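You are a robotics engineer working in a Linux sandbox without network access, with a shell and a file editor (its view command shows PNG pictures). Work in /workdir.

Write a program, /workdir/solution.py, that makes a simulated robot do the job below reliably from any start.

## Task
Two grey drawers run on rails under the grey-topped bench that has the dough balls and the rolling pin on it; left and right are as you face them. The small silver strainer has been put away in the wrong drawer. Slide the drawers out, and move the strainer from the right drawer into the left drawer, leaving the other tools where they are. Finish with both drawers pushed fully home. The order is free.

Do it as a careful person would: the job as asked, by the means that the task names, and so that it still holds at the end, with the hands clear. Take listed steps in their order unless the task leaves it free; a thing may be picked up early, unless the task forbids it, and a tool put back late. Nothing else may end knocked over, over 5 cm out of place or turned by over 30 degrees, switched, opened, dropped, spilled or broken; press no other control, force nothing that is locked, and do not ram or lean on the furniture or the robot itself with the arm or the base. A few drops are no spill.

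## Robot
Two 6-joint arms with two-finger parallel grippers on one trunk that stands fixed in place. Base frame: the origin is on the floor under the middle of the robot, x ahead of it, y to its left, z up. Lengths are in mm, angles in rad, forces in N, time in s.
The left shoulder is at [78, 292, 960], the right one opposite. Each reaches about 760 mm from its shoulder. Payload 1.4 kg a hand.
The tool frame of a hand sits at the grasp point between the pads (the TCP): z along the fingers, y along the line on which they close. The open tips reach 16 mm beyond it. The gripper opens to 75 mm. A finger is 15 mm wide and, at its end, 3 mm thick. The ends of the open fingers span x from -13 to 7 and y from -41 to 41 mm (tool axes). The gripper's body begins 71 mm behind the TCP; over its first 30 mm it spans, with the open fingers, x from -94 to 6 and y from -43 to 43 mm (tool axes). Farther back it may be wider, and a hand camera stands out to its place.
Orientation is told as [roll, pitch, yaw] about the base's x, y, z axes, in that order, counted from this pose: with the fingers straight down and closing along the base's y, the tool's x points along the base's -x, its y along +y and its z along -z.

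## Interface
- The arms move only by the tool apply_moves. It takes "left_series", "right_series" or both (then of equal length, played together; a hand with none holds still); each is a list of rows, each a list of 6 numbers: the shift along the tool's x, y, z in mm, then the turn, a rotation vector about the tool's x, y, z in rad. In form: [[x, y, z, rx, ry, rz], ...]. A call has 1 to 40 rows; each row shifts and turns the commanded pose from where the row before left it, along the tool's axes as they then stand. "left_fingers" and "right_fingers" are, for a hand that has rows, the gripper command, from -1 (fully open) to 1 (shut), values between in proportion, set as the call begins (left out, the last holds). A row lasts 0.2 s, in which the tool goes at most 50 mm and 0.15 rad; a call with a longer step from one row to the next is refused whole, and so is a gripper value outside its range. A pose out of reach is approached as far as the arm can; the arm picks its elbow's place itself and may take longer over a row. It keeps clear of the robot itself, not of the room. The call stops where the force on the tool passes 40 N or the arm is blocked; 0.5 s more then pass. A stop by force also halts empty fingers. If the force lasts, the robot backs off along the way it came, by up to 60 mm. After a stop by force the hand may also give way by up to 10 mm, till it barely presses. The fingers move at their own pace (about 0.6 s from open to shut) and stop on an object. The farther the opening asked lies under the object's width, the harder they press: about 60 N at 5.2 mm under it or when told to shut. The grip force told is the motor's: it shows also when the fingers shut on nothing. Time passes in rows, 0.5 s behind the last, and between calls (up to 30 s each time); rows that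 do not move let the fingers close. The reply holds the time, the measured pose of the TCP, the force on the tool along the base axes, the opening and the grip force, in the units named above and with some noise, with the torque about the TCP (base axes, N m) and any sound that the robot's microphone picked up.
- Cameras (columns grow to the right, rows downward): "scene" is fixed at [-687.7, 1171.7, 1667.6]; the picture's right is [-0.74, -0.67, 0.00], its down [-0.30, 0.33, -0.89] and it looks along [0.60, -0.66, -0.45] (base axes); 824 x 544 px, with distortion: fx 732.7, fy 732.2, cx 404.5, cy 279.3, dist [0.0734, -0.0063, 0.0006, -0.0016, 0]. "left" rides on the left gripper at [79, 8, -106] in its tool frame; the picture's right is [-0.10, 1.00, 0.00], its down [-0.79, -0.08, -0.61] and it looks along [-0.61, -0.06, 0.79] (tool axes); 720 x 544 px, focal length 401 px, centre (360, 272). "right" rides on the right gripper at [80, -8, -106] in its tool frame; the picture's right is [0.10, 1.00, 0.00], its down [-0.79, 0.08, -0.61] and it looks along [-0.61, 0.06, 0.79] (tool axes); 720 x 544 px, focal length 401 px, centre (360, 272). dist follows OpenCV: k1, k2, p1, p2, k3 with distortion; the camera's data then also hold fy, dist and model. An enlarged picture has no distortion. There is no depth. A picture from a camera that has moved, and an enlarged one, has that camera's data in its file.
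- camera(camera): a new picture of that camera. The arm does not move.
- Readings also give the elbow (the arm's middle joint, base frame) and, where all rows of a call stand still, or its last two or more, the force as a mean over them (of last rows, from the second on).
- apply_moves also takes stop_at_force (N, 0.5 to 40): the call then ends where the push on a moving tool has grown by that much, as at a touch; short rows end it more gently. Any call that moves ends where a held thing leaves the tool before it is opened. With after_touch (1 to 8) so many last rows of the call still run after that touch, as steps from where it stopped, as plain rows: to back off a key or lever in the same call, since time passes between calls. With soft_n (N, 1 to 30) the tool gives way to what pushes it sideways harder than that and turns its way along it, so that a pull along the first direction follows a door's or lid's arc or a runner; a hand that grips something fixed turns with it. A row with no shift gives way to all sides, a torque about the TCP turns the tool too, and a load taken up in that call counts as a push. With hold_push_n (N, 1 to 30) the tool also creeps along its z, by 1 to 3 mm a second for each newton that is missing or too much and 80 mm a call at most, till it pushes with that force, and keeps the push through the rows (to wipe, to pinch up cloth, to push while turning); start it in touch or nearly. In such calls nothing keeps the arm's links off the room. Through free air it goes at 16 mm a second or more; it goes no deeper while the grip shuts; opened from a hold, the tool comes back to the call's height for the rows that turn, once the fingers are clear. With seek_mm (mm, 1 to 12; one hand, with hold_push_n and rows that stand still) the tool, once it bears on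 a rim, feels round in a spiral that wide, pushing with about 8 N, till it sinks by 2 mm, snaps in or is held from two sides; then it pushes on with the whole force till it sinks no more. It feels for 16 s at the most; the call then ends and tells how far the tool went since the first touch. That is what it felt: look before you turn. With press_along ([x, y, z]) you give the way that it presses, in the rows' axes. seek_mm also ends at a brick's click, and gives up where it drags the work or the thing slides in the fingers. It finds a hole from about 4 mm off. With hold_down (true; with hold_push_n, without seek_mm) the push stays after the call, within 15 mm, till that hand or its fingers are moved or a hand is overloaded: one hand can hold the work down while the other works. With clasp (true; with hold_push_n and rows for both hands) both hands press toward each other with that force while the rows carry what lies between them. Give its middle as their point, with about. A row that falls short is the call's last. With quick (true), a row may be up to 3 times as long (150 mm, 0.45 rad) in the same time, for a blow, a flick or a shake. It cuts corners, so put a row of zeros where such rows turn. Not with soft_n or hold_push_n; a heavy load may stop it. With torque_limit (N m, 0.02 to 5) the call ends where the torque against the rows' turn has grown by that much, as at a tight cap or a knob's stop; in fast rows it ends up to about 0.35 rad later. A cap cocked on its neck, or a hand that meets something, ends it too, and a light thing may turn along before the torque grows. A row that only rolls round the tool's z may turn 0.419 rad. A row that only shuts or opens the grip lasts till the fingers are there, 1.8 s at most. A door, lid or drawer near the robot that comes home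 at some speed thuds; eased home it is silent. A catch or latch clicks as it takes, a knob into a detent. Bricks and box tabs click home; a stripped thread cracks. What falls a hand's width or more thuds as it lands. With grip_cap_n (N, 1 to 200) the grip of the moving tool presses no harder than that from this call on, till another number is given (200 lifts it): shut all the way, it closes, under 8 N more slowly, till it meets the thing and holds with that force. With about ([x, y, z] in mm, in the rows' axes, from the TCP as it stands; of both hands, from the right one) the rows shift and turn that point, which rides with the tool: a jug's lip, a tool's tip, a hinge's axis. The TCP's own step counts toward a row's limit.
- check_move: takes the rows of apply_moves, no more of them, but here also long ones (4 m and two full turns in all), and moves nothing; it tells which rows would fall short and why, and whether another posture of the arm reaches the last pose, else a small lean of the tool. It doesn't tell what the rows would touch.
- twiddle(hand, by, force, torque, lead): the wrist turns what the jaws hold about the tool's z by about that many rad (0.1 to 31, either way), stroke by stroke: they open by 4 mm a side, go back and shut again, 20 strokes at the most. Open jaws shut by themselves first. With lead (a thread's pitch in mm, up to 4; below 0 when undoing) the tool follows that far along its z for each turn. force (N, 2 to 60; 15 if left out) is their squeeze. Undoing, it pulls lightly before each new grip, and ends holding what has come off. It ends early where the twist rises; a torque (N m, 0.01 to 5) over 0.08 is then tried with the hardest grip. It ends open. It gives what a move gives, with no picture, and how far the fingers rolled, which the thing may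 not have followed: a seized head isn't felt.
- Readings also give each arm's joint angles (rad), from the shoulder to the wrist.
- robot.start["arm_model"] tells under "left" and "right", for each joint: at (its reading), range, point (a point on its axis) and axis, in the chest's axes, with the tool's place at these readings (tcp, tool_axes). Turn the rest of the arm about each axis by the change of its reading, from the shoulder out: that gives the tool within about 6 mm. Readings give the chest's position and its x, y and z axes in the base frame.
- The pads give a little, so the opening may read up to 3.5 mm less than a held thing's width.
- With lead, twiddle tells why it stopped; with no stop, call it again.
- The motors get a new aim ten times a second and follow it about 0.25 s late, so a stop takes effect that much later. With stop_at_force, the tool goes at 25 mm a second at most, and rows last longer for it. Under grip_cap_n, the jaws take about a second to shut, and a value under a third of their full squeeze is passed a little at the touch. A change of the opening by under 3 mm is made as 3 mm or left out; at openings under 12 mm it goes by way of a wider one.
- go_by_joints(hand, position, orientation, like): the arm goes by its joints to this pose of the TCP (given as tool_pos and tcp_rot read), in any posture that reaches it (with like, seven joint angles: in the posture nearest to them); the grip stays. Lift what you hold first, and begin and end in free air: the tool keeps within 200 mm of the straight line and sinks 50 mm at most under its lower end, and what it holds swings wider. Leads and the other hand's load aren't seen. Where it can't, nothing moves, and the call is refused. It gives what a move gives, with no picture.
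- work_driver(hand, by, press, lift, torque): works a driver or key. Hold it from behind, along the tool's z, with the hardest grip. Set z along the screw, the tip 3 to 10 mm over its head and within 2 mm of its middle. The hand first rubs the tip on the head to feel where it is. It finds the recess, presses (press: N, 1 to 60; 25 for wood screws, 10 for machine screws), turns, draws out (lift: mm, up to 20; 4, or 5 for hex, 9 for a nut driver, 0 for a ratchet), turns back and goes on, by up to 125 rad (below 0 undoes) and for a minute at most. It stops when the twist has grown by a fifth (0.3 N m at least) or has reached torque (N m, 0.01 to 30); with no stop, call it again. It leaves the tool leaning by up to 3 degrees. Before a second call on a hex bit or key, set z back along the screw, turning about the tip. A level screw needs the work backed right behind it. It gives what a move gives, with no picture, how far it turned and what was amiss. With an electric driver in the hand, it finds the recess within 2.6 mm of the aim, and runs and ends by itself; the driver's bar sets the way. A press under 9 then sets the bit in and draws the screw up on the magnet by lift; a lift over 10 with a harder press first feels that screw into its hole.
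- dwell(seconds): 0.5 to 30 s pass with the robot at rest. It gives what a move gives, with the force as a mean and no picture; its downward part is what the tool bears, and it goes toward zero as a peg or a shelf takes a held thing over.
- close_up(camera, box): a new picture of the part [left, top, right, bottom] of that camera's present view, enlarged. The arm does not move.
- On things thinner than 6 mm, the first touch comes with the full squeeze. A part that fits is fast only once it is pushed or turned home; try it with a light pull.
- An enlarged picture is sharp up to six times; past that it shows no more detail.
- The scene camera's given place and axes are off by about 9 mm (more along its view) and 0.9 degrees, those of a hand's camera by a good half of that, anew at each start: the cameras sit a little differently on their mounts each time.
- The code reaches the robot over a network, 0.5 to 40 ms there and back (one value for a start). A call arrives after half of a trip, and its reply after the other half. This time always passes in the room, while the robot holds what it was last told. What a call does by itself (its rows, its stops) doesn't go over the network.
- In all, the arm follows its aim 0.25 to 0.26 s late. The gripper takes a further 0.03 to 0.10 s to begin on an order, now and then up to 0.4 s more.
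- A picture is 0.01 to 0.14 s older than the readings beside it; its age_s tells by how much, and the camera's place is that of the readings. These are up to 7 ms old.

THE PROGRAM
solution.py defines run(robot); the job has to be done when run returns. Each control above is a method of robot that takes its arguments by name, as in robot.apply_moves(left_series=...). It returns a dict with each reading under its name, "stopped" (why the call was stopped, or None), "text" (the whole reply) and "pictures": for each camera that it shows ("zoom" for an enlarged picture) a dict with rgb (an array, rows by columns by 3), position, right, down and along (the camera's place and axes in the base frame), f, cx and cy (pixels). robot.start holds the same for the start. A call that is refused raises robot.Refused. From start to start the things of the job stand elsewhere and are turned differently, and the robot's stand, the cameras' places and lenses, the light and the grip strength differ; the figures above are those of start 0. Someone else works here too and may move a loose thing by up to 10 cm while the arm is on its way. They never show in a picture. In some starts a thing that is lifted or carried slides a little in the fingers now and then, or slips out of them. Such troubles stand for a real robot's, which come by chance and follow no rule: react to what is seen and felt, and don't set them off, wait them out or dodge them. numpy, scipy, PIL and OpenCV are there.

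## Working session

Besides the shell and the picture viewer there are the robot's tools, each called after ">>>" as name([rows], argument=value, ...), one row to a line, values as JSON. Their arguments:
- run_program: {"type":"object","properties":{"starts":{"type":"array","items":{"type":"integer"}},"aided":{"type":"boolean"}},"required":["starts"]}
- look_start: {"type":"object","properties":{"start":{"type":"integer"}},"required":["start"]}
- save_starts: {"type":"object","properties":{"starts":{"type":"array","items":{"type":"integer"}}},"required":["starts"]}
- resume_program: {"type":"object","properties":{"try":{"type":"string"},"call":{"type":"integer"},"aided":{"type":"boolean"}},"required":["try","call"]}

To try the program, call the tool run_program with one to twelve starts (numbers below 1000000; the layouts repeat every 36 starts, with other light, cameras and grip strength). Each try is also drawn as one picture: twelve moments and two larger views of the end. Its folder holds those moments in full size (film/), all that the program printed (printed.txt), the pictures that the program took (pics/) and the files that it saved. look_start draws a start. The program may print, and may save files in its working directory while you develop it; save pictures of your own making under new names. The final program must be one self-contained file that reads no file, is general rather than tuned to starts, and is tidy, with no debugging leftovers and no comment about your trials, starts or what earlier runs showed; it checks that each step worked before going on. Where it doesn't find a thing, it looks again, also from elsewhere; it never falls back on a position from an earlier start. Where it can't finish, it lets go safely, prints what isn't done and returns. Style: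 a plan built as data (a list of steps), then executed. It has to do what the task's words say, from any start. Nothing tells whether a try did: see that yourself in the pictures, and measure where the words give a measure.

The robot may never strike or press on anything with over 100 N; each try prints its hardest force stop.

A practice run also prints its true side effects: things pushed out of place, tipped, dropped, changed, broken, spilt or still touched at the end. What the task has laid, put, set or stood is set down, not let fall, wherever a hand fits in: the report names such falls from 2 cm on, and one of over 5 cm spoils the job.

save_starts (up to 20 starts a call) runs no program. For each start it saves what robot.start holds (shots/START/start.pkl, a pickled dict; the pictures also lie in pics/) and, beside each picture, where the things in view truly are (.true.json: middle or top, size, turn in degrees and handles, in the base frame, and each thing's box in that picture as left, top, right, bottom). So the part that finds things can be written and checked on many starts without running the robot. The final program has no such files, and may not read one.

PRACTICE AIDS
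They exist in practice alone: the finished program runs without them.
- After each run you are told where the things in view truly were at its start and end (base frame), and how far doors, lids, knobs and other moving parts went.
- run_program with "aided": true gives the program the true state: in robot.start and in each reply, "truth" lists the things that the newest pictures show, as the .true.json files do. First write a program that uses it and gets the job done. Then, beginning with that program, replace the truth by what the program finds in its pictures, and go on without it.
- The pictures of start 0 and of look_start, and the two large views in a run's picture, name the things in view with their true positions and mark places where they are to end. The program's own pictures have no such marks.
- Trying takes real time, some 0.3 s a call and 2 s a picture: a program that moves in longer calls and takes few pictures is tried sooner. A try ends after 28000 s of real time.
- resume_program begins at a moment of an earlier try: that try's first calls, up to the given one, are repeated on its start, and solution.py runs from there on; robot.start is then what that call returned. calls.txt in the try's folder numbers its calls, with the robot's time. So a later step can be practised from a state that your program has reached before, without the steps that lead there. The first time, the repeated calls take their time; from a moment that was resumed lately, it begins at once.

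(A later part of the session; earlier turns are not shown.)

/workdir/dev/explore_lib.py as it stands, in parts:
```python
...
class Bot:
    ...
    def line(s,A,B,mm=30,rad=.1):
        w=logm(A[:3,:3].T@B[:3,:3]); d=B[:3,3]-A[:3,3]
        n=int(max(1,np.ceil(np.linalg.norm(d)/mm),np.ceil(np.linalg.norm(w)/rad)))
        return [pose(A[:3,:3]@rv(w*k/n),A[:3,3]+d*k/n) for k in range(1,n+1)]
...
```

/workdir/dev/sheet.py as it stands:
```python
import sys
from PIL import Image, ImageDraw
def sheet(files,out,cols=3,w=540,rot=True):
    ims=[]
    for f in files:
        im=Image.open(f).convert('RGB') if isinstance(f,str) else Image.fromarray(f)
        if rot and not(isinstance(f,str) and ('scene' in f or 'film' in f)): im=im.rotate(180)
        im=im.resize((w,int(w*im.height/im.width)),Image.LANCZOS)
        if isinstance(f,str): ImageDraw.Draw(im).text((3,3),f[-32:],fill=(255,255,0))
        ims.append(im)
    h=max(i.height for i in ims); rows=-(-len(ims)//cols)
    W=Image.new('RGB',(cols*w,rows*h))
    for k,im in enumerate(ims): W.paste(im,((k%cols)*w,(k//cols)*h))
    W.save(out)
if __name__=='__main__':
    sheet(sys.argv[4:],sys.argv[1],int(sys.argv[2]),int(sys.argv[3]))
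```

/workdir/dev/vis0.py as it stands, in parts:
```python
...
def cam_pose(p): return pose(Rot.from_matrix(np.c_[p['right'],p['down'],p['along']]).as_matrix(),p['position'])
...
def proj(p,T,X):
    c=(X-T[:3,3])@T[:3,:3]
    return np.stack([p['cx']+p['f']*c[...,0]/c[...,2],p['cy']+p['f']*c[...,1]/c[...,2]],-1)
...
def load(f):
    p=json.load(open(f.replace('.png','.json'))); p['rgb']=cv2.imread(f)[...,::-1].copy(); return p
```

>>> run_program(starts=[0,3,4,5,6,8,10,12,13,15,16,20], aided=true)

```text
start 0: the program ran to its end; ended at 93 s after 122 calls; force stops 0; side effects: none; picture: runs/008_start0/film.png
truly, at the start (base frame, mm): right shaping bench drawer middle [740.0, -130.0, 723.0], slid to 0.0 (shut 0.0, open 320.0); left shaping bench drawer middle [740.0, 230.0, 723.0], slid to 0.0 (shut 0.0, open 320.0)
truly, at the end (base frame, mm): right shaping bench drawer middle [432.0, -130.0, 723.0], slid to 307.2 (shut 0.0, open 320.0); left shaping bench drawer middle [443.0, 230.0, 723.0], slid to 297.3 (shut 0.0, open 320.0); tea strainer middle [537.0, -134.0, 720.0], turned 4.0 degrees; left shaping bench drawer inside top [525.0, 230.0, 696.0], turned -90.0 degrees; potato masher middle [515.0, -245.0, 726.0], turned -178.0 degrees; wooden spatula middle [525.0, 330.0, 702.0], turned -178.0 degrees; whisk middle [525.0, 230.0, 723.0], turned 179.0 degrees; flour scoop middle [525.0, 130.0, 717.0], turned 179.0 degrees; wooden spoon middle [515.0, -45.0, 704.0], turned -178.0 degrees; rolling pin middle [690.0, 380.0, 908.0], turned -90.0 degrees; flour bowl middle [750.0, -230.0, 915.0], turned 180.0 degrees
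truly, parts that move: right shaping bench drawer slides from 0 (shut) to 320 (open) mm: 0 at the start, 0 to 307.2 on the way, 307.2 at the end; left shaping bench drawer slides from 0 (shut) to 320 (open) mm: 0 at the start, 0 to 297.3 on the way, 297.3 at the end

start 3: the program ran to its end; ended at 94 s after 122 calls; force stops 0; side effects: none; picture: runs/008_start3/film.png
truly, at the start (base frame, mm): right shaping bench drawer middle [740.0, -130.0, 723.0], slid to 0.0 (shut 0.0, open 320.0); left shaping bench drawer middle [740.0, 230.0, 723.0], slid to 0.0 (shut 0.0, open 320.0); rolling pin middle [690.0, 380.0, 908.0], turned -90.0 degrees
truly, at the end (base frame, mm): right shaping bench drawer middle [444.0, -130.0, 723.0], slid to 295.4 (shut 0.0, open 320.0); left shaping bench drawer middle [431.0, 230.0, 723.0], slid to 308.8 (shut 0.0, open 320.0); tea strainer middle [596.0, -86.0, 720.0], turned -173.0 degrees; left shaping bench drawer inside top [513.0, 230.0, 696.0], turned -90.0 degrees; potato masher middle [527.0, -197.0, 726.0], turned -178.0 degrees; wooden spatula middle [513.0, 330.0, 702.0], turned -178.0 degrees; whisk middle [513.0, 230.0, 723.0], turned 179.0 degrees; flour scoop middle [513.0, 130.0, 717.0], turned 179.0 degrees; rolling pin middle [690.0, 380.0, 908.0], turned -90.0 degrees; wooden spoon middle [527.0, 3.0, 704.0], turned -178.0 degrees; flour bowl middle [750.0, -230.0, 915.0], turned -180.0 degrees
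truly, parts that move: right shaping bench drawer slides from 0 (shut) to 320 (open) mm: 0 at the start, 0 to 295.4 on the way, 295.4 at the end; left shaping bench drawer slides from 0 (shut) to 320 (open) mm: 0 at the start, 0 to 308.8 on the way, 308.8 at the end

start 4: the program ran to its end; ended at 94 s after 120 calls; force stops 0; side effects: none; picture: runs/008_start4/film.png
truly, at the start (base frame, mm): right shaping bench drawer middle [690.0, -130.0, 723.0], slid to 0.0 (shut 0.0, open 320.0); left shaping bench drawer middle [690.0, 230.0, 723.0], slid to 0.0 (shut 0.0, open 320.0); rolling pin middle [640.0, 380.0, 908.0], turned -90.0 degrees; flour bowl middle [700.0, -230.0, 915.0], turned -180.0 degrees; pastry brush middle [770.0, 450.0, 886.0], turned -100.0 degrees; dough in a tub middle [750.0, -500.0, 907.0], turned 180.0 degrees; dough tub middle [750.0, -500.0, 944.0], turned -90.0 degrees; dough ball middle [720.0, 50.0, 899.0]; dough tub lid middle [750.0, -500.0, 1003.0], turned -90.0 degrees; whisk middle [772.0, 230.0, 723.0], turned 179.0 degrees
truly, at the end (base frame, mm): right shaping bench drawer middle [424.0, -130.0, 723.0], slid to 265.5 (shut 0.0, open 320.0); left shaping bench drawer middle [417.0, 230.0, 723.0], slid to 273.3 (shut 0.0, open 320.0); tea strainer middle [422.0, -124.0, 720.0], turned 5.0 degrees; left shaping bench drawer inside top [499.0, 230.0, 696.0], turned -90.0 degrees; potato masher middle [476.0, -230.0, 726.0], turned -178.0 degrees; wooden spatula middle [499.0, 330.0, 702.0], turned -178.0 degrees; whisk middle [499.0, 230.0, 723.0], turned 179.0 degrees; rolling pin middle [640.0, 380.0, 908.0], turned -90.0 degrees; flour scoop middle [499.0, 130.0, 717.0], turned 179.0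 degrees; wooden spoon middle [475.0, -30.0, 704.0], turned -178.0 degrees; flour bowl middle [700.0, -230.0, 915.0], turned -180.0 degrees; dough ball middle [720.0, 50.0, 899.0]
truly, parts that move: right shaping bench drawer slides from 0 (shut) to 320 (open) mm: 0 at the start, 0 to 265.5 on the way, 265.5 at the end; left shaping bench drawer slides from 0 (shut) to 320 (open) mm: 0 at the start, 0 to 273.3 on the way, 273.3 at the end

start 5: the program ran to its end; ended at 99 s after 128 calls; force stops 0; side effects: none; picture: runs/008_start5/film.png
truly, at the start (base frame, mm): right shaping bench drawer middle [790.0, -80.0, 723.0], slid to 0.0 (shut 0.0, open 320.0); left shaping bench drawer middle [790.0, 280.0, 723.0], slid to 0.0 (shut 0.0, open 320.0); rolling pin middle [740.0, 430.0, 908.0], turned -90.0 degrees; flour bowl middle [800.0, -180.0, 915.0], turned -180.0 degrees
truly, at the end (base frame, mm): right shaping bench drawer middle [471.0, -80.0, 723.0], slid to 318.7 (shut 0.0, open 320.0); left shaping bench drawer middle [470.0, 280.0, 723.0], slid to 320.0 (shut 0.0, open 320.0); tea strainer middle [506.0, -76.0, 720.0], turned 3.0 degrees; left shaping bench drawer inside top [552.0, 280.0, 696.0], turned -90.0 degrees; potato masher middle [534.0, -180.0, 726.0], turned -178.0 degrees; flour scoop middle [552.0, 180.0, 717.0], turned 179.0 degrees; whisk middle [552.0, 280.0, 723.0], turned 179.0 degrees; wooden spatula middle [552.0, 380.0, 702.0], turned -178.0 degrees; wooden spoon middle [534.0, 20.0, 704.0], turned -178.0 degrees
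truly, parts that move: right shaping bench drawer slides from 0 (shut) to 320 (open) mm: 0 at the start, 0 to 318.7 on the way, 318.7 at the end; left shaping bench drawer slides from 0 (shut) to 320 (open) mm: 0 at the start, 0 to 320 on the way, 320 at the end

start 6: the program ran to its end; ended at 95 s after 124 calls; force stops 0; side effects: none; picture: runs/008_start6/film.png
truly, at the start (base frame, mm): right shaping bench drawer middle [740.0, -180.0, 723.0], slid to 0.0 (shut 0.0, open 320.0); left shaping bench drawer middle [740.0, 180.0, 723.0], slid to 0.0 (shut 0.0, open 320.0); rolling pin middle [690.0, 330.0, 908.0], turned -90.0 degrees; flour bowl middle [750.0, -280.0, 915.0], turned -180.0 degrees
truly, at the end (base frame, mm): right shaping bench drawer middle [427.0, -180.0, 723.0], slid to 313.1 (shut 0.0, open 320.0); left shaping bench drawer middle [435.0, 180.0, 723.0], slid to 304.4 (shut 0.0, open 320.0); tea strainer middle [457.0, -170.0, 720.0], turned -7.0 degrees; left shaping bench drawer inside top [518.0, 180.0, 696.0], turned -90.0 degrees; wooden spatula middle [518.0, 280.0, 702.0], turned -178.0 degrees; potato masher middle [543.0, -280.0, 726.0], turned -178.0 degrees; whisk middle [518.0, 180.0, 723.0], turned 179.0 degrees; flour scoop middle [518.0, 80.0, 717.0], turned 179.0 degrees; rolling pin middle [690.0, 330.0, 908.0], turned -90.0 degrees; wooden spoon middle [543.0, -80.0, 704.0], turned -178.0 degrees; flour bowl middle [750.0, -280.0, 915.0], turned -180.0 degrees
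truly, parts that move: right shaping bench drawer slides from 0 (shut) to 320 (open) mm: 0 at the start, 0 to 313.1 on the way, 313.1 at the end; left shaping bench drawer slides from 0 (shut) to 320 (open) mm: 0 at the start, 0 to 304.4 on the way, 304.4 at the end

start 8: the program ran to its end; ended at 93 s after 121 calls; force stops 0; side effects: none; picture: runs/008_start8/film.png
truly, at the start (base frame, mm): right shaping bench drawer middle [790.0, -130.0, 723.0], slid to 0.0 (shut 0.0, open 320.0); left shaping bench drawer middle [790.0, 230.0, 723.0], slid to 0.0 (shut 0.0, open 320.0); rolling pin middle [740.0, 380.0, 908.0], turned -90.0 degrees
truly, at the end (base frame, mm): right shaping bench drawer middle [470.0, -130.0, 723.0], slid to 320.0 (shut 0.0, open 320.0); left shaping bench drawer middle [470.0, 230.0, 723.0], slid to 320.0 (shut 0.0, open 320.0); tea strainer middle [562.0, -126.0, 720.0], turned -5.0 degrees; left shaping bench drawer inside top [552.0, 230.0, 696.0], turned -90.0 degrees; wooden spatula middle [552.0, 330.0, 702.0], turned -178.0 degrees; whisk middle [552.0, 230.0, 723.0], turned 179.0 degrees; potato masher middle [588.0, -230.0, 726.0], turned -178.0 degrees; flour scoop middle [552.0, 130.0, 717.0], turned 179.0 degrees; wooden spoon middle [588.0, -30.0, 704.0], turned -178.0 degrees; rolling pin middle [740.0, 380.0, 908.0], turned -90.0 degrees
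truly, parts that move: right shaping bench drawer slides from 0 (shut) to 320 (open) mm: 0 at the start, 0 to 320 on the way, 320 at the end; left shaping bench drawer slides from 0 (shut) to 320 (open) mm: 0 at the start, 0 to 320 on the way, 320 at the end

start 10: the program ran to its end; ended at 94 s after 126 calls; force stops 0; side effects: none; picture: runs/008_start10/film.png
truly, at the start (base frame, mm): right shaping bench drawer middle [790.0, -180.0, 723.0], slid to 0.0 (shut 0.0, open 320.0); left shaping bench drawer middle [790.0, 180.0, 723.0], slid to 0.0 (shut 0.0, open 320.0); rolling pin middle [740.0, 330.0, 908.0], turned -90.0 degrees; flour bowl middle [800.0, -280.0, 915.0], turned -180.0 degrees
truly, at the end (base frame, mm): right shaping bench drawer middle [470.0, -180.0, 723.0], slid to 320.0 (shut 0.0, open 320.0); left shaping bench drawer middle [475.0, 180.0, 723.0], slid to 314.4 (shut 0.0, open 320.0); tea strainer middle [592.0, -179.0, 720.0], turned -178.0 degrees; left shaping bench drawer inside top [558.0, 180.0, 696.0], turned -90.0 degrees; wooden spatula middle [558.0, 280.0, 702.0], turned -178.0 degrees; potato masher middle [592.0, -280.0, 726.0], turned -178.0 degrees; whisk middle [558.0, 180.0, 723.0], turned 179.0 degrees; flour scoop middle [558.0, 80.0, 717.0], turned 179.0 degrees; wooden spoon middle [592.0, -80.0, 704.0], turned -178.0 degrees; rolling pin middle [740.0, 330.0, 908.0], turned -90.0 degrees
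truly, parts that move: right shaping bench drawer slides from 0 (shut) to 320 (open) mm: 0 at the start, 0 to 320 on the way, 320 at the end; left shaping bench drawer slides from 0 (shut) to 320 (open) mm: 0 at the start, 0 to 314.4 on the way, 314.4 at the end

start 12: the program ran to its end; ended at 92 s after 122 calls; force stops 0; side effects: none; picture: runs/008_start12/film.png
truly, at the start (base frame, mm): right shaping bench drawer middle [690.0, -80.0, 723.0], slid to 0.0 (shut 0.0, open 320.0); left shaping bench drawer middle [690.0, 280.0, 723.0], slid to 0.0 (shut 0.0, open 320.0); rolling pin middle [640.0, 430.0, 908.0], turned -90.0 degrees; flour bowl middle [700.0, -180.0, 915.0], turned -180.0 degrees; dough ball middle [720.0, 100.0, 899.0]; dough in a tub middle [750.0, -450.0, 907.0], turned 180.0 degrees; dough tub middle [750.0, -450.0, 944.0], turned -90.0 degrees; dough tub lid middle [750.0, -450.0, 1003.0], turned -90.0 degrees; pastry brush middle [770.0, 500.0, 886.0], turned -100.0 degrees; wooden spatula middle [772.0, 380.0, 702.0], turned -178.0 degrees; flour scoop middle [772.0, 180.0, 717.0], turned 179.0 degrees; dough ball middle [830.0, 200.0, 899.0]
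truly, at the end (base frame, mm): right shaping bench drawer middle [421.0, -80.0, 723.0], slid to 268.4 (shut 0.0, open 320.0); left shaping bench drawer middle [432.0, 280.0, 723.0], slid to 258.0 (shut 0.0, open 320.0); tea strainer middle [491.0, -64.0, 720.0], turned 3.0 degrees; left shaping bench drawer inside top [514.0, 280.0, 696.0], turned -90.0 degrees; flour scoop middle [514.0, 180.0, 717.0], turned 179.0 degrees; whisk middle [514.0, 280.0, 723.0], turned 179.0 degrees; potato masher middle [547.0, -180.0, 726.0], turned -178.0 degrees; wooden spatula middle [514.0, 380.0, 702.0], turned -178.0 degrees; rolling pin middle [640.0, 430.0, 908.0], turned -90.0 degrees; flour bowl middle [700.0, -180.0, 915.0], turned -180.0 degrees; wooden spoon middle [547.0, 20.0, 704.0], turned -178.0 degrees; dough ball middle [720.0, 100.0, 899.0]
truly, parts that move: right shaping bench drawer slides from 0 (shut) to 320 (open) mm: 0 at the start, 0 to 268.4 on the way, 268.4 at the end; left shaping bench drawer slides from 0 (shut) to 320 (open) mm: 0 at the start, 0 to 258 on the way, 258 at the end

start 13: the program ran to its end; ended at 96 s after 124 calls; force stops 0; side effects: none; picture: runs/008_start13/film.png
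truly, at the start (base frame, mm): right shaping bench drawer middle [740.0, -180.0, 723.0], slid to 0.0 (shut 0.0, open 320.0); left shaping bench drawer middle [740.0, 180.0, 723.0], slid to 0.0 (shut 0.0, open 320.0); rolling pin middle [690.0, 330.0, 908.0], turned -90.0 degrees; flour bowl middle [750.0, -280.0, 915.0], turned -180.0 degrees; pastry brush middle [820.0, 400.0, 886.0], turned -100.0 degrees
truly, at the end (base frame, mm): right shaping bench drawer middle [436.0, -180.0, 723.0], slid to 303.8 (shut 0.0, open 320.0); left shaping bench drawer middle [431.0, 180.0, 723.0], slid to 309.1 (shut 0.0, open 320.0); tea strainer middle [539.0, -179.0, 720.0], turned -178.0 degrees; left shaping bench drawer inside top [513.0, 180.0, 696.0], turned -90.0 degrees; wooden spatula middle [513.0, 280.0, 702.0], turned -178.0 degrees; potato masher middle [539.0, -280.0, 726.0], turned -178.0 degrees; whisk middle [513.0, 180.0, 723.0], turned 179.0 degrees; flour scoop middle [513.0, 80.0, 717.0], turned 179.0 degrees; wooden spoon middle [539.0, -80.0, 704.0], turned -178.0 degrees; rolling pin middle [690.0, 330.0, 908.0], turned -90.0 degrees; flour bowl middle [750.0, -280.0, 915.0], turned -180.0 degrees
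truly, parts that move: right shaping bench drawer slides from 0 (shut) to 320 (open) mm: 0 at the start, 0 to 303.8 on the way, 303.8 at the end; left shaping bench drawer slides from 0 (shut) to 320 (open) mm: 0 at the start, 0 to 309.1 on the way, 309.1 at the end

start 15: the program ran to its end; ended at 95 s after 126 calls; force stops 1, the hardest at 54 N; side effects: none; picture: runs/008_start15/film.png
truly, at the start (base frame, mm): right shaping bench drawer middle [790.0, -80.0, 723.0], slid to 0.0 (shut 0.0, open 320.0); left shaping bench drawer middle [790.0, 280.0, 723.0], slid to 0.0 (shut 0.0, open 320.0); left shaping bench drawer inside top [872.0, 280.0, 696.0], turned -90.0 degrees; rolling pin middle [740.0, 430.0, 908.0], turned -90.0 degrees; flour bowl middle [800.0, -180.0, 915.0], turned -180.0 degrees
truly, at the end (base frame, mm): right shaping bench drawer middle [470.0, -80.0, 723.0], slid to 320.0 (shut 0.0, open 320.0); left shaping bench drawer middle [470.0, 280.0, 723.0], slid to 320.0 (shut 0.0, open 320.0); tea strainer middle [590.0, -55.0, 720.0], turned 178.0 degrees; left shaping bench drawer inside top [552.0, 280.0, 696.0], turned -90.0 degrees; flour scoop middle [552.0, 180.0, 717.0], turned 179.0 degrees; potato masher middle [594.0, -180.0, 726.0], turned -178.0 degrees; whisk middle [552.0, 280.0, 723.0], turned 179.0 degrees; wooden spatula middle [552.0, 380.0, 702.0], turned -178.0 degrees; wooden spoon middle [594.0, 20.0, 704.0], turned -178.0 degrees
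truly, parts that move: right shaping bench drawer slides from 0 (shut) to 320 (open) mm: 0 at the start, 0 to 320 on the way, 320 at the end; left shaping bench drawer slides from 0 (shut) to 320 (open) mm: 0 at the start, 0 to 320 on the way, 320 at the end

start 16: the program ran to its end; ended at 93 s after 121 calls; force stops 0; side effects: none; picture: runs/008_start16/film.png
truly, at the start (base frame, mm): right shaping bench drawer middle [690.0, -130.0, 723.0], slid to 0.0 (shut 0.0, open 320.0); left shaping bench drawer middle [690.0, 230.0, 723.0], slid to 0.0 (shut 0.0, open 320.0); rolling pin middle [640.0, 380.0, 908.0], turned -90.0 degrees; flour bowl middle [700.0, -230.0, 915.0], turned -180.0 degrees; pastry brush middle [770.0, 450.0, 886.0], turned -100.0 degrees; dough ball middle [720.0, 50.0, 899.0]; dough in a tub middle [750.0, -500.0, 907.0], turned 180.0 degrees; dough tub middle [750.0, -500.0, 944.0], turned -90.0 degrees; potato masher middle [772.0, -186.0, 726.0], turned -178.0 degrees; dough tub lid middle [750.0, -500.0, 1003.0], turned -90.0 degrees; whisk middle [772.0, 230.0, 723.0], turned 179.0 degrees
truly, at the end (base frame, mm): right shaping bench drawer middle [433.0, -130.0, 723.0], slid to 256.9 (shut 0.0, open 320.0); left shaping bench drawer middle [423.0, 230.0, 723.0], slid to 266.3 (shut 0.0, open 320.0); tea strainer middle [431.0, -75.0, 720.0], turned -1.0 degrees; left shaping bench drawer inside top [506.0, 230.0, 696.0], turned -90.0 degrees; potato masher middle [515.0, -186.0, 726.0], turned -178.0 degrees; wooden spatula middle [506.0, 330.0, 702.0], turned -178.0 degrees; whisk middle [506.0, 230.0, 723.0], turned 179.0 degrees; rolling pin middle [640.0, 380.0, 908.0], turned -90.0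 degrees; flour scoop middle [506.0, 130.0, 717.0], turned 179.0 degrees; flour bowl middle [700.0, -230.0, 915.0], turned -180.0 degrees; wooden spoon middle [515.0, 14.0, 704.0], turned -178.0 degrees; dough ball middle [720.0, 50.0, 899.0]
truly, parts that move: right shaping bench drawer slides from 0 (shut) to 320 (open) mm: 0 at the start, 0 to 256.9 on the way, 256.9 at the end; left shaping bench drawer slides from 0 (shut) to 320 (open) mm: 0 at the start, 0 to 266.3 on the way, 266.3 at the end

start 20: the program ran to its end; ended at 95 s after 130 calls; force stops 1, the hardest at 47 N; side effects: none; picture: runs/008_start20/film.png
truly, at the start (base frame, mm): right shaping bench drawer middle [840.0, -230.0, 723.0], slid to 0.0 (shut 0.0, open 320.0); left shaping bench drawer middle [840.0, 130.0, 723.0], slid to 0.0 (shut 0.0, open 320.0)
truly, at the end (base frame, mm): right shaping bench drawer middle [520.0, -230.0, 723.0], slid to 320.0 (shut 0.0, open 320.0); left shaping bench drawer middle [520.0, 130.0, 723.0], slid to 320.0 (shut 0.0, open 320.0); tea strainer middle [632.0, -222.0, 720.0], turned -6.0 degrees; left shaping bench drawer inside top [602.0, 130.0, 696.0], turned -90.0 degrees; wooden spatula middle [602.0, 230.0, 702.0], turned -178.0 degrees; potato masher middle [633.0, -330.0, 726.0], turned -178.0 degrees; wooden spoon middle [633.0, -130.0, 704.0], turned -178.0 degrees; whisk middle [602.0, 130.0, 723.0], turned 179.0 degrees; flour scoop middle [602.0, 30.0, 717.0], turned 179.0 degrees
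truly, parts that move: right shaping bench drawer slides from 0 (shut) to 320 (open) mm: 0 at the start, 0 to 320 on the way, 320 at the end; left shaping bench drawer slides from 0 (shut) to 320 (open) mm: 0 at the start, 0 to 320 on the way, 320 at the end
```

```bash
cd /workdir/dev; cat > show.py <<'EOF'
import sys,pickle,glob
from sheet import sheet
fs=[f for g in sys.argv[3:] for f in sorted(glob.glob('../runs/'+g))]
sheet([pickle.load(open(f,'rb'))['rgb'] for f in fs],'../pics/a.png',int(sys.argv[1]),int(sys.argv[2])); print([f.split('/')[2] for f in fs])
EOF
python3 show.py 4 420 '008_*/v_right_top_c.pkl'; cd ../runs; grep -h -E 'SHORT|\?\?|no view|leant' 008*/log.txt | cut -c1-200 | sort | uniq -c | sort -rn | head -5; for d in 008*; do echo $d $(grep -A3 OPEN $d/log.txt >/dev/null; awk '/op 1[01]\./{print}' $d/log.txt | sed 's/.*F \[//; s/,.*//' | tr '\n' ' '); done
```

```text
['008_start0', '008_start10', '008_start12', '008_start13', '008_start15', '008_start16', '008_start20', '008_start3', '008_start4', '008_start5', '008_start6', '008_start8']
      1 SHORT 5 right hand would fall short: row 1, 2, 3, 4, 5 (row 1: the arm would meet the robot's body; short by 5.0 mm and 0.0 rad; no clear posture reaches the last pose from here; it does with the tool
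      1 SHORT 5 left hand would fall short: row 4, 5 (row 4: the arm would meet the robot's body; short by 8.0 mm and 0.0 rad; no clear posture reaches the last pose from here; it does with the tool turned by
      1 SHORT 5 left hand would fall short: row 3, 4, 5 (row 3: the arm would meet the robot's body; short by 6.0 mm and 0.0 rad; no clear posture reaches the last pose from here; it does with the tool turned
      1 SHORT 5 left hand would fall short: row 3, 4, 5 (row 3: the arm would meet the robot's body; short by 10.0 mm and 0.0 rad; no clear posture reaches the last pose from here; it does with the tool turne
      1 SHORT 4 right hand would fall short: row 2, 3, 4 (row 2: the arm would meet the robot's body; short by 9.0 mm and 0.0 rad; no clear posture reaches the last pose from here; it does with the tool turne
008_start0 -3.8 10.8 9.8 0.4 -2.5 10.6 12.3 -2.3 17.1 17.7 3.8 -2.5 18.7 18.5 -2.2
008_start10 -0.2 13.5 13.8 -2.1 1.2 13.5 23.2 28.5 0.0 -3.8 18.0 17.6 -2.8 1.2 17.9 17.7 -4.5
008_start12 -2.2 10.4 10.1 -0.7 -1.3 10.4 10.0 -2.1 -2.3 15.7 15.8 0.7 -1.6 16.7 17.9 -3.6
008_start13 13.1 -3.1 13.2 13.9 -2.7 -3.9 12.8 11.4 -0.9 -2.7 13.1 11.6 -1.0
008_start15 0.2 16.6 21.3 -0.3 -4.0 13.9 15.1 -2.0 -2.5 13.9 25.1 -0.2 0.7
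008_start16 -4.5 17.0 16.1 4.4 0.4 17.8 -2.9 -0.6 15.0 13.9 2.2 -1.7 15.5 15.5 -4.4
008_start20 -3.6 16.3 13.8 -1.8 0.2 13.4 24.1 4.1 3.3 -4.2 10.7 11.2 -3.9 -0.4 10.3 17.5 21.4 0.3
008_start3 -1.3 15.7 14.8 3.2 -3.8 16.7 16.9 -2.3 -1.2 15.6 15.9 2.2 -3.3 17.3 17.3 -4.0
008_start4 -2.2 11.0 10.5 0.4 -2.4 13.2 12.0 -3.9 12.7 12.0 -1.3 11.5 12.0 -3.1
008_start5 -7.9 17.0 15.2 -1.3 0.5 15.0 15.3 -1.3 -0.8 11.0 11.0 0.6 -2.8 12.3 18.3 21.1 0.8
008_start6 -4.0 12.3 11.8 1.3 -3.6 11.8 12.6 -1.6 -0.9 14.3 14.8 -1.6 -2.3 17.0 14.6 -2.5
008_start8 -2.3 11.2 11.5 -2.6 1.0 11.6 21.8 -1.9 -0.6 8.6 8.5 -2.4 -1.3 10.0 14.1 0.1
```

View /workdir/pics/a.png

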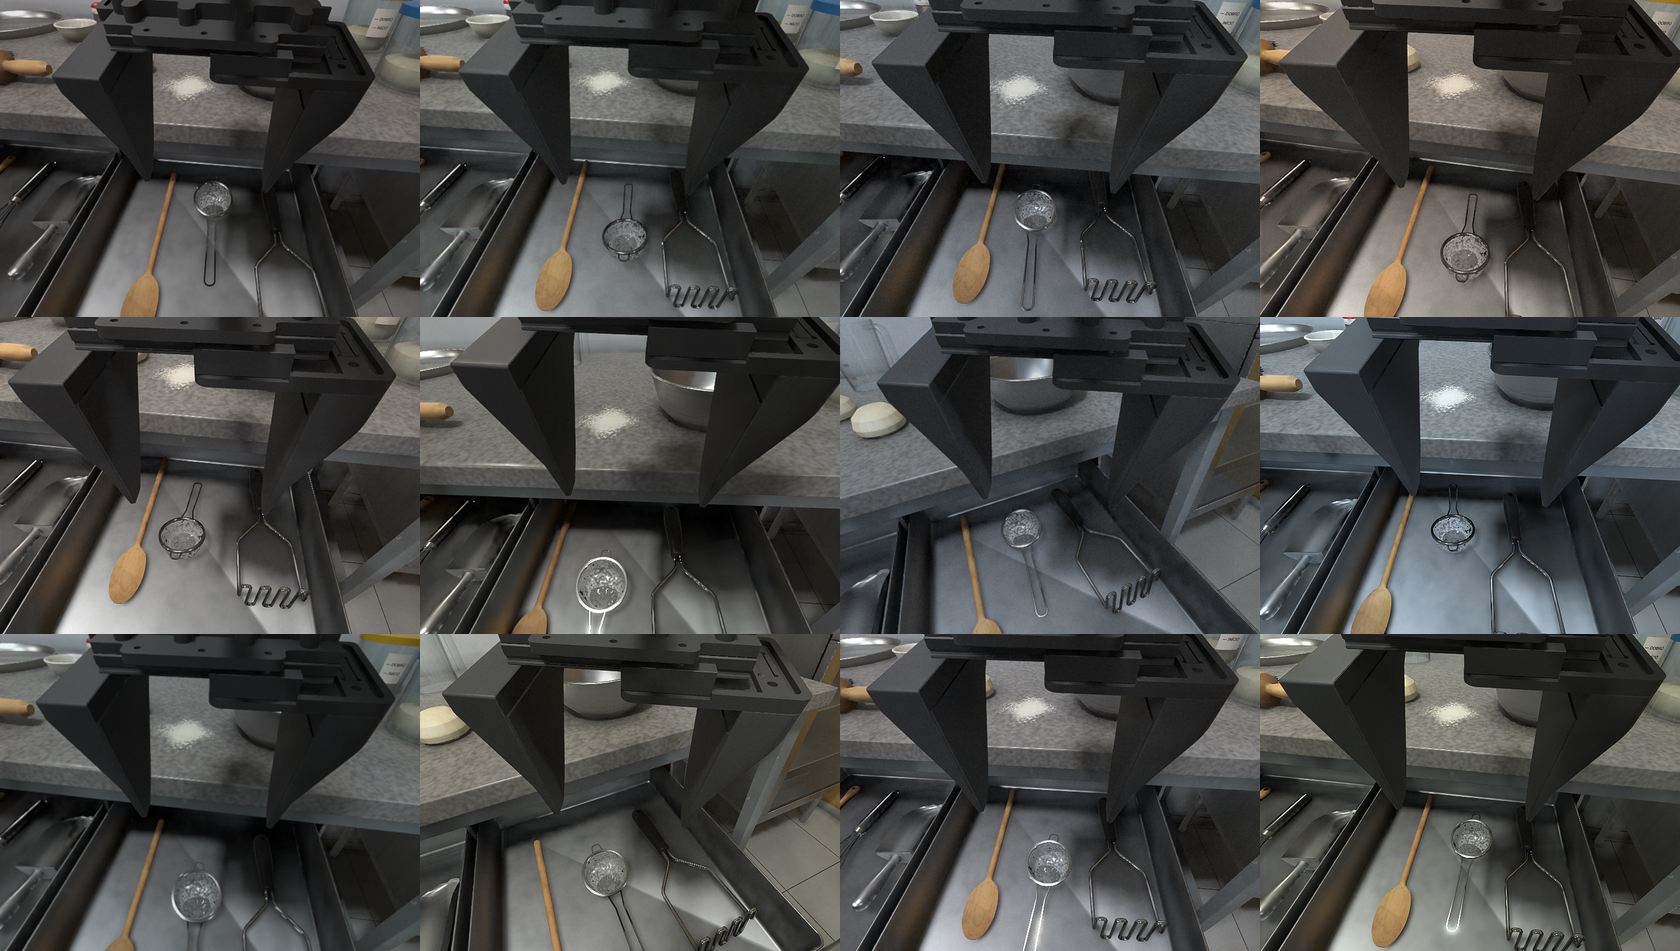

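```bash
cd /workdir/dev; cat > t7.py <<'EOF'
from vis0 import *
from PIL import Image
ims=[]
for f in ('008_start3/v_left_home_open.pkl','008_start3/v_left_home.pkl'):
    p=pickle.load(open('../runs/'+f,'rb'))
    Tc=np.linalg.inv(p['tool'])@cam_pose(p); print(Tc.round(4).tolist())
    im=np.ascontiguousarray((255*(p['rgb']/255.)**.55).astype(np.uint8)); im=cv2.resize(im,None,fx=1.5,fy=1.5,interpolation=cv2.INTER_CUBIC)
    h=p['opening']/2
    for s in(1,-1):
        for X in([7,s*h,16],[7,s*(h+3),16],[-6,s*h,16],[7,s*(h+12),-22],[7,s*(h+25),-55],[7,s*(h+2),-55],[-40,s*h,-20],[-60,s*h,-38]):
            q=proj(p,Tc,np.array(X,float))*1.5; cv2.circle(im,tuple(q.round().astype(int)),3,(255,0,0),1)
    for x in range(0,720,50): cv2.putText(im,str(x),(int(x*1.5),290),0,.4,(255,255,0)); cv2.line(im,(int(x*1.5),270),(int(x*1.5),280),(255,255,0))
    for y in range(200,544,50): cv2.putText(im,str(y),(0,int(y*1.5)),0,.4,(255,255,0))
    ims.append(im[270:])
Image.fromarray(np.vstack(ims)).save('../pics/a.png')
EOF
python3 t7.py
```

```text
[[-0.0976, -0.7866, -0.6097, 80.4956], [0.9952, -0.0777, -0.0591, 7.9904], [-0.0008, -0.6125, 0.7904, -106.3377], [0.0, 0.0, 0.0, 1.0]]
[[-0.0986, -0.7874, -0.6085, 80.4953], [0.9951, -0.0789, -0.0592, 8.0448], [-0.0014, -0.6114, 0.7913, -106.3887], [0.0, 0.0, 0.0, 1.0]]
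```

View /workdir/pics/a.png

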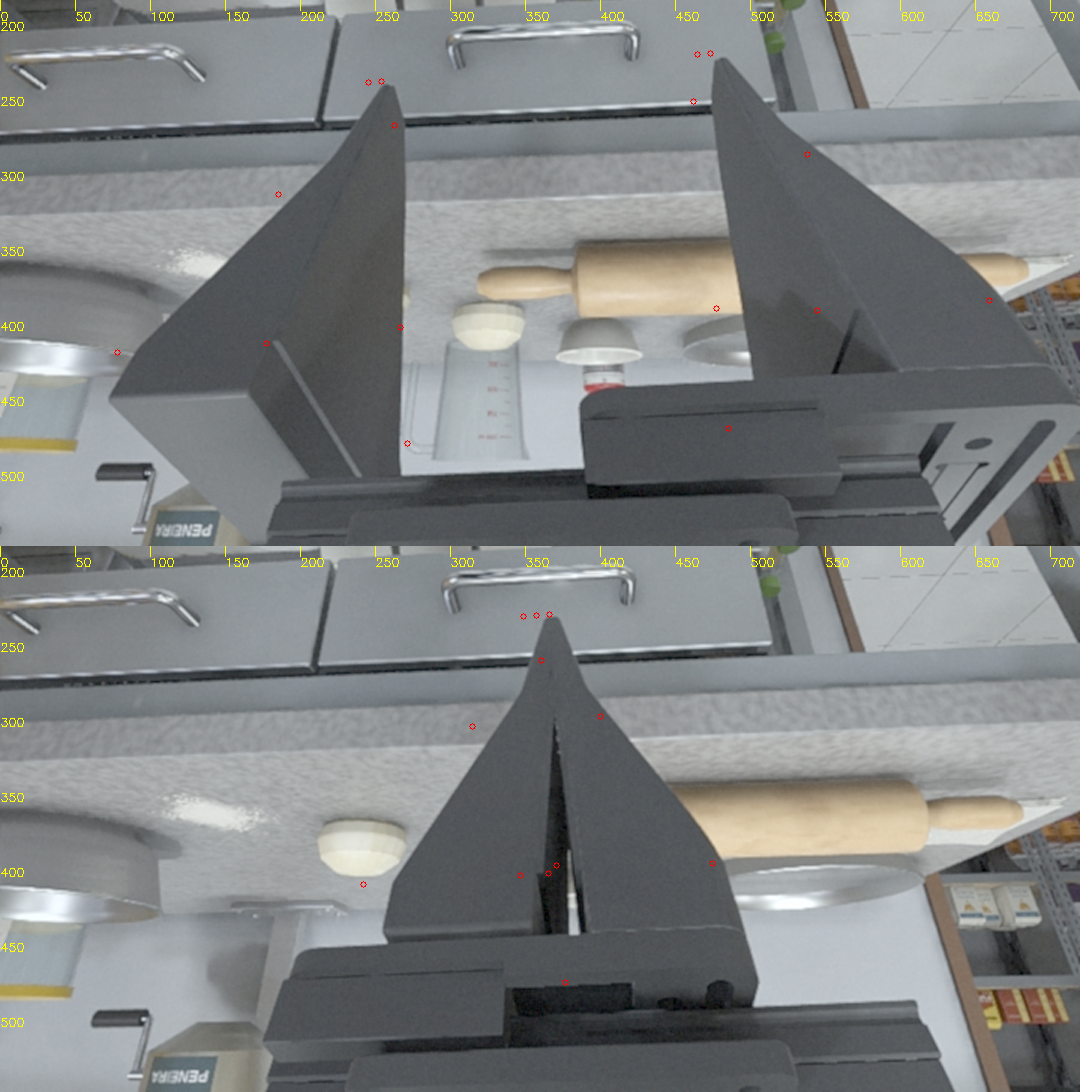

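```bash
cd /workdir; ls dev runs | head -100; cat dev/a_base.py dev/c_plan0.py
```

```text
dev:
a_base.py
c_plan0.py
d_arm0.py
e1.py
e2.py
e3.py
e4.py
explore_lib.py
kin.py
sheet.py
show.py
t1.py
t2.py
t3.py
t4.py
t5.py
t6.py
t7.py
vis0.py

runs:
002_start1
004_start1
005_start37
006_start25
007_start12
007_start2
008_start0
008_start10
008_start12
008_start13
008_start15
008_start16
008_start20
008_start3
008_start4
008_start5
008_start6
008_start8
import itertools
from dataclasses import dataclass

import cv2
import numpy as np
from scipy.spatial.transform import Rotation

# ---------------------------------------------------------------------------------------------
# Geometry. Poses are 4 x 4 matrices; lengths are in mm.
# ---------------------------------------------------------------------------------------------

EX, EY, EZ = np.eye(3)
FINGERS_DOWN = np.diag([-1.0, 1.0, -1.0])


def turn(vector):
    return Rotation.from_rotvec(vector).as_matrix()


def turn_vector(rotation):
    return Rotation.from_matrix(rotation).as_rotvec()


def about(axis, degrees):
    return turn(axis * np.radians(degrees))


def pose(rotation=np.eye(3), position=(0, 0, 0)):
    result = np.eye(4)
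    result[:3, :3], result[:3, 3] = rotation, position
    return result


def shifted(poses, shift):
    result = np.array(poses, float)
    result[..., :3, 3] += shift
    return result


def backed(poses, distance):
    """The tool poses drawn back along the fingers."""
    return shifted(poses, -distance * poses[..., :3, 2])


def place(poses, points):
    """Points given in the frame of one or many poses, in the frame of the poses' parent."""
    return points @ np.swapaxes(poses[..., :3, :3], -1, -2) + poses[..., None, :3, 3]


def unit(vectors):
    return vectors / np.maximum(np.linalg.norm(vectors, axis=-1, keepdims=True), 1e-9)


def grid(*axes):
    return np.array(list(itertools.product(*axes)), float)


def span(reach, step):
    return step * np.arange(-round(reach / step), round(reach / step) + 1)


def between(start, end, step=25.0, step_turn=0.09):
    """Evenly spaced poses after start, up to and including end."""
    shift = end[:3, 3] - start[:3, 3]
    twist = turn_vector(start[:3, :3].T @ end[:3, :3])
    count = int(np.ceil(max(np.linalg.norm(shift) / step, np.linalg.norm(twist) / step_turn, 1)))
    return [pose(start[:3, :3] @ turn(twist * share), start[:3, 3] + shift * share)
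            for share in np.arange(1, count + 1) / count]

SIDE={'left':1,'right':-1}
HANDLE_Z=749.; HANDLE_V=180.; FRONT_U=44.; FRONT_TOP=800.
def gripper_spheres(opening):
    half=opening/2
    out=[]
    for s in (1,-1):
        out+=[(0,s*(half+1.5),13,3),(-4,s*(half+4),-2,6),(-24,s*(half+4),-10,6),(-2,s*(half+7),-22,9),(-45,s*(half+6),-30,8),(-5,s*(half+11),-48,13),(-45,s*(half+11),-52,13),(-88,s*(half+10),-54,12)]
        out+=[(x,s*32,-76,19) for x in (-8,-44,-80)]
    out+=[(-44,0,z,36) for z in (-105,-135,-165)]+[(87,0,-126,24),(30,0,-126,14)]
    return np.array(out,float)
def arm_shape(hand,T):
    x,z=T[...,:3,0],T[...,:3,2]
    wrist=T[...,:3,3]-166.2*z-44.4*x
    base=np.array([60,300*SIDE[hand],960.])
    out=unit((wrist-base)*[1,1,0])
    pitch=np.arctan2((z*out).sum(-1),z[...,2])%(2*np.pi)
    s,c=np.sin(pitch)[...,None],np.cos(pitch)[...,None]
    axis=s*EZ-c*out
    j4=wrist-74*(s*out+c*EZ)
    rel=j4-base-20*out
    reach=np.linalg.norm(rel,axis=-1)
    bend=np.arccos(np.clip((reach**2-264**2-252.3**2)/(2*264*252.3),-1,1))
    sh=np.arctan2((rel*out).sum(-1),rel[...,2])-np.arctan2(252.3*np.sin(bend),264+252.3*np.cos(bend))
    q3=bend+.24
    q4=pitch-sh-q3
    q5=np.arcsin(np.clip((z*np.cross(EZ,out)).sum(-1),-1,1))
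    q6=np.arccos(np.clip(-(x*axis).sum(-1),-1,1))
    margin=np.min([(516-reach)/100,3.05-q3,1.53-np.abs(q4),1.3-np.abs(q5),2.05-q6,sh+1.2],axis=0)
    elbow=base+20*out+264*(np.sin(sh)[...,None]*out+np.cos(sh)[...,None]*EZ)
    pts=np.stack([wrist+68*axis,j4,.7*j4+.3*elbow],-2)
    return margin,pts,np.array([50,48,45.])
def box_gap(P,lo,hi):
    d=np.maximum(lo-P,P-hi)
    return np.linalg.norm(np.maximum(d,0),axis=-1)+np.minimum(d.max(-1),0)
def room_boxes(slides):
    b=[((15,-2000,850),(900,2000,880)),((70,-2000,880),(900,2000,1010)),((44,-2000,805),(900,2000,850))]
    for name,s in slides.items():
        v=180*SIDE[name]
        b+=[((44-s,v-178,685),(64-s,v+178,800)),((64-s,v-166,685),(440-s,v-158,785)),((64-s,v+158,685),(440-s,v+166,785)),((64-s,v-166,600),(440-s,v+166,696))]
    return np.array(b,float)
def assess(hand,B,T,opening,slides):
    """T in bench frame"""
    Tb=B@T
    margin,pts,rad=arm_shape(hand,Tb)
    sp=gripper_spheres(opening)
    P=np.concatenate([place(Tb,sp[:,:3]),pts],-2); r=np.r_[sp[:,3],rad]
    gap=(box_gap(P,np.array([-80,-430,800]),np.array([160,430,865]))-r).min(-1)
    Q=place(np.linalg.inv(B),P)
    for lo,hi in room_boxes(slides): gap=np.minimum(gap,(box_gap(Q,lo,hi)-r).min(-1))
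    return margin,gap
def handle_grips(name):
    opts=grid((1,-1),range(0,66,5),range(-40,41,10))
    T=np.array([pose(about(EY,-t)@about(EX,l)@about(EZ,90*f)@FINGERS_DOWN,(0,180*SIDE[name],749)) for f,t,l in opts])
    return opts,T
def plan_pull(B,name,other):
    opts,T=handle_grips(name); S=np.arange(0,321,10.)
    best=None
    oth='left' if name=='right' else 'right'
    for hand in SIDE:
        q=[]
        for s in S:
            m,g=assess(hand,B,shifted(T,-s*EX),24,{name:s,oth:other})
            q.append(np.minimum(m/.3,g/12))
        q=np.minimum(np.array(q),1)
        m,g=assess(hand,B,T,40,{name:0,oth:other}); m2,g2=assess(hand,B,backed(T,70),40,{name:0,oth:other})
        q[0]=np.minimum(q[0],np.minimum(np.minimum(m,m2)/.3,np.minimum(g,g2)/12))
        for f in (1,-1):
            k=np.flatnonzero(opts[:,0]==f)
            for mid in (12,16,20):
                a=q[:mid+1,k].min(0)-.002*np.abs(opts[k,1]-50)-.003*np.abs(opts[k,2]); i=a.argmax()
                for end in range(26,33):
                    b=q[mid:end+1,k].min(0)-.002*np.abs(opts[k,1]-opts[k[i],1])-.003*np.abs(opts[k,2]); j=b.argmax()
                    sc=a[i]+b[j]+.008*S[end]+(.2 if hand==name else 0)+(.1 if f==-SIDE[hand] else 0)-.001*abs(mid-16)
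                    if best is None or sc>best[0]: best=(sc,hand,[(T[k[i]],0,S[mid]),(T[k[j]],S[mid],S[end])],opts[k[i]],opts[k[j]],a[i],b[j])
    return best
```

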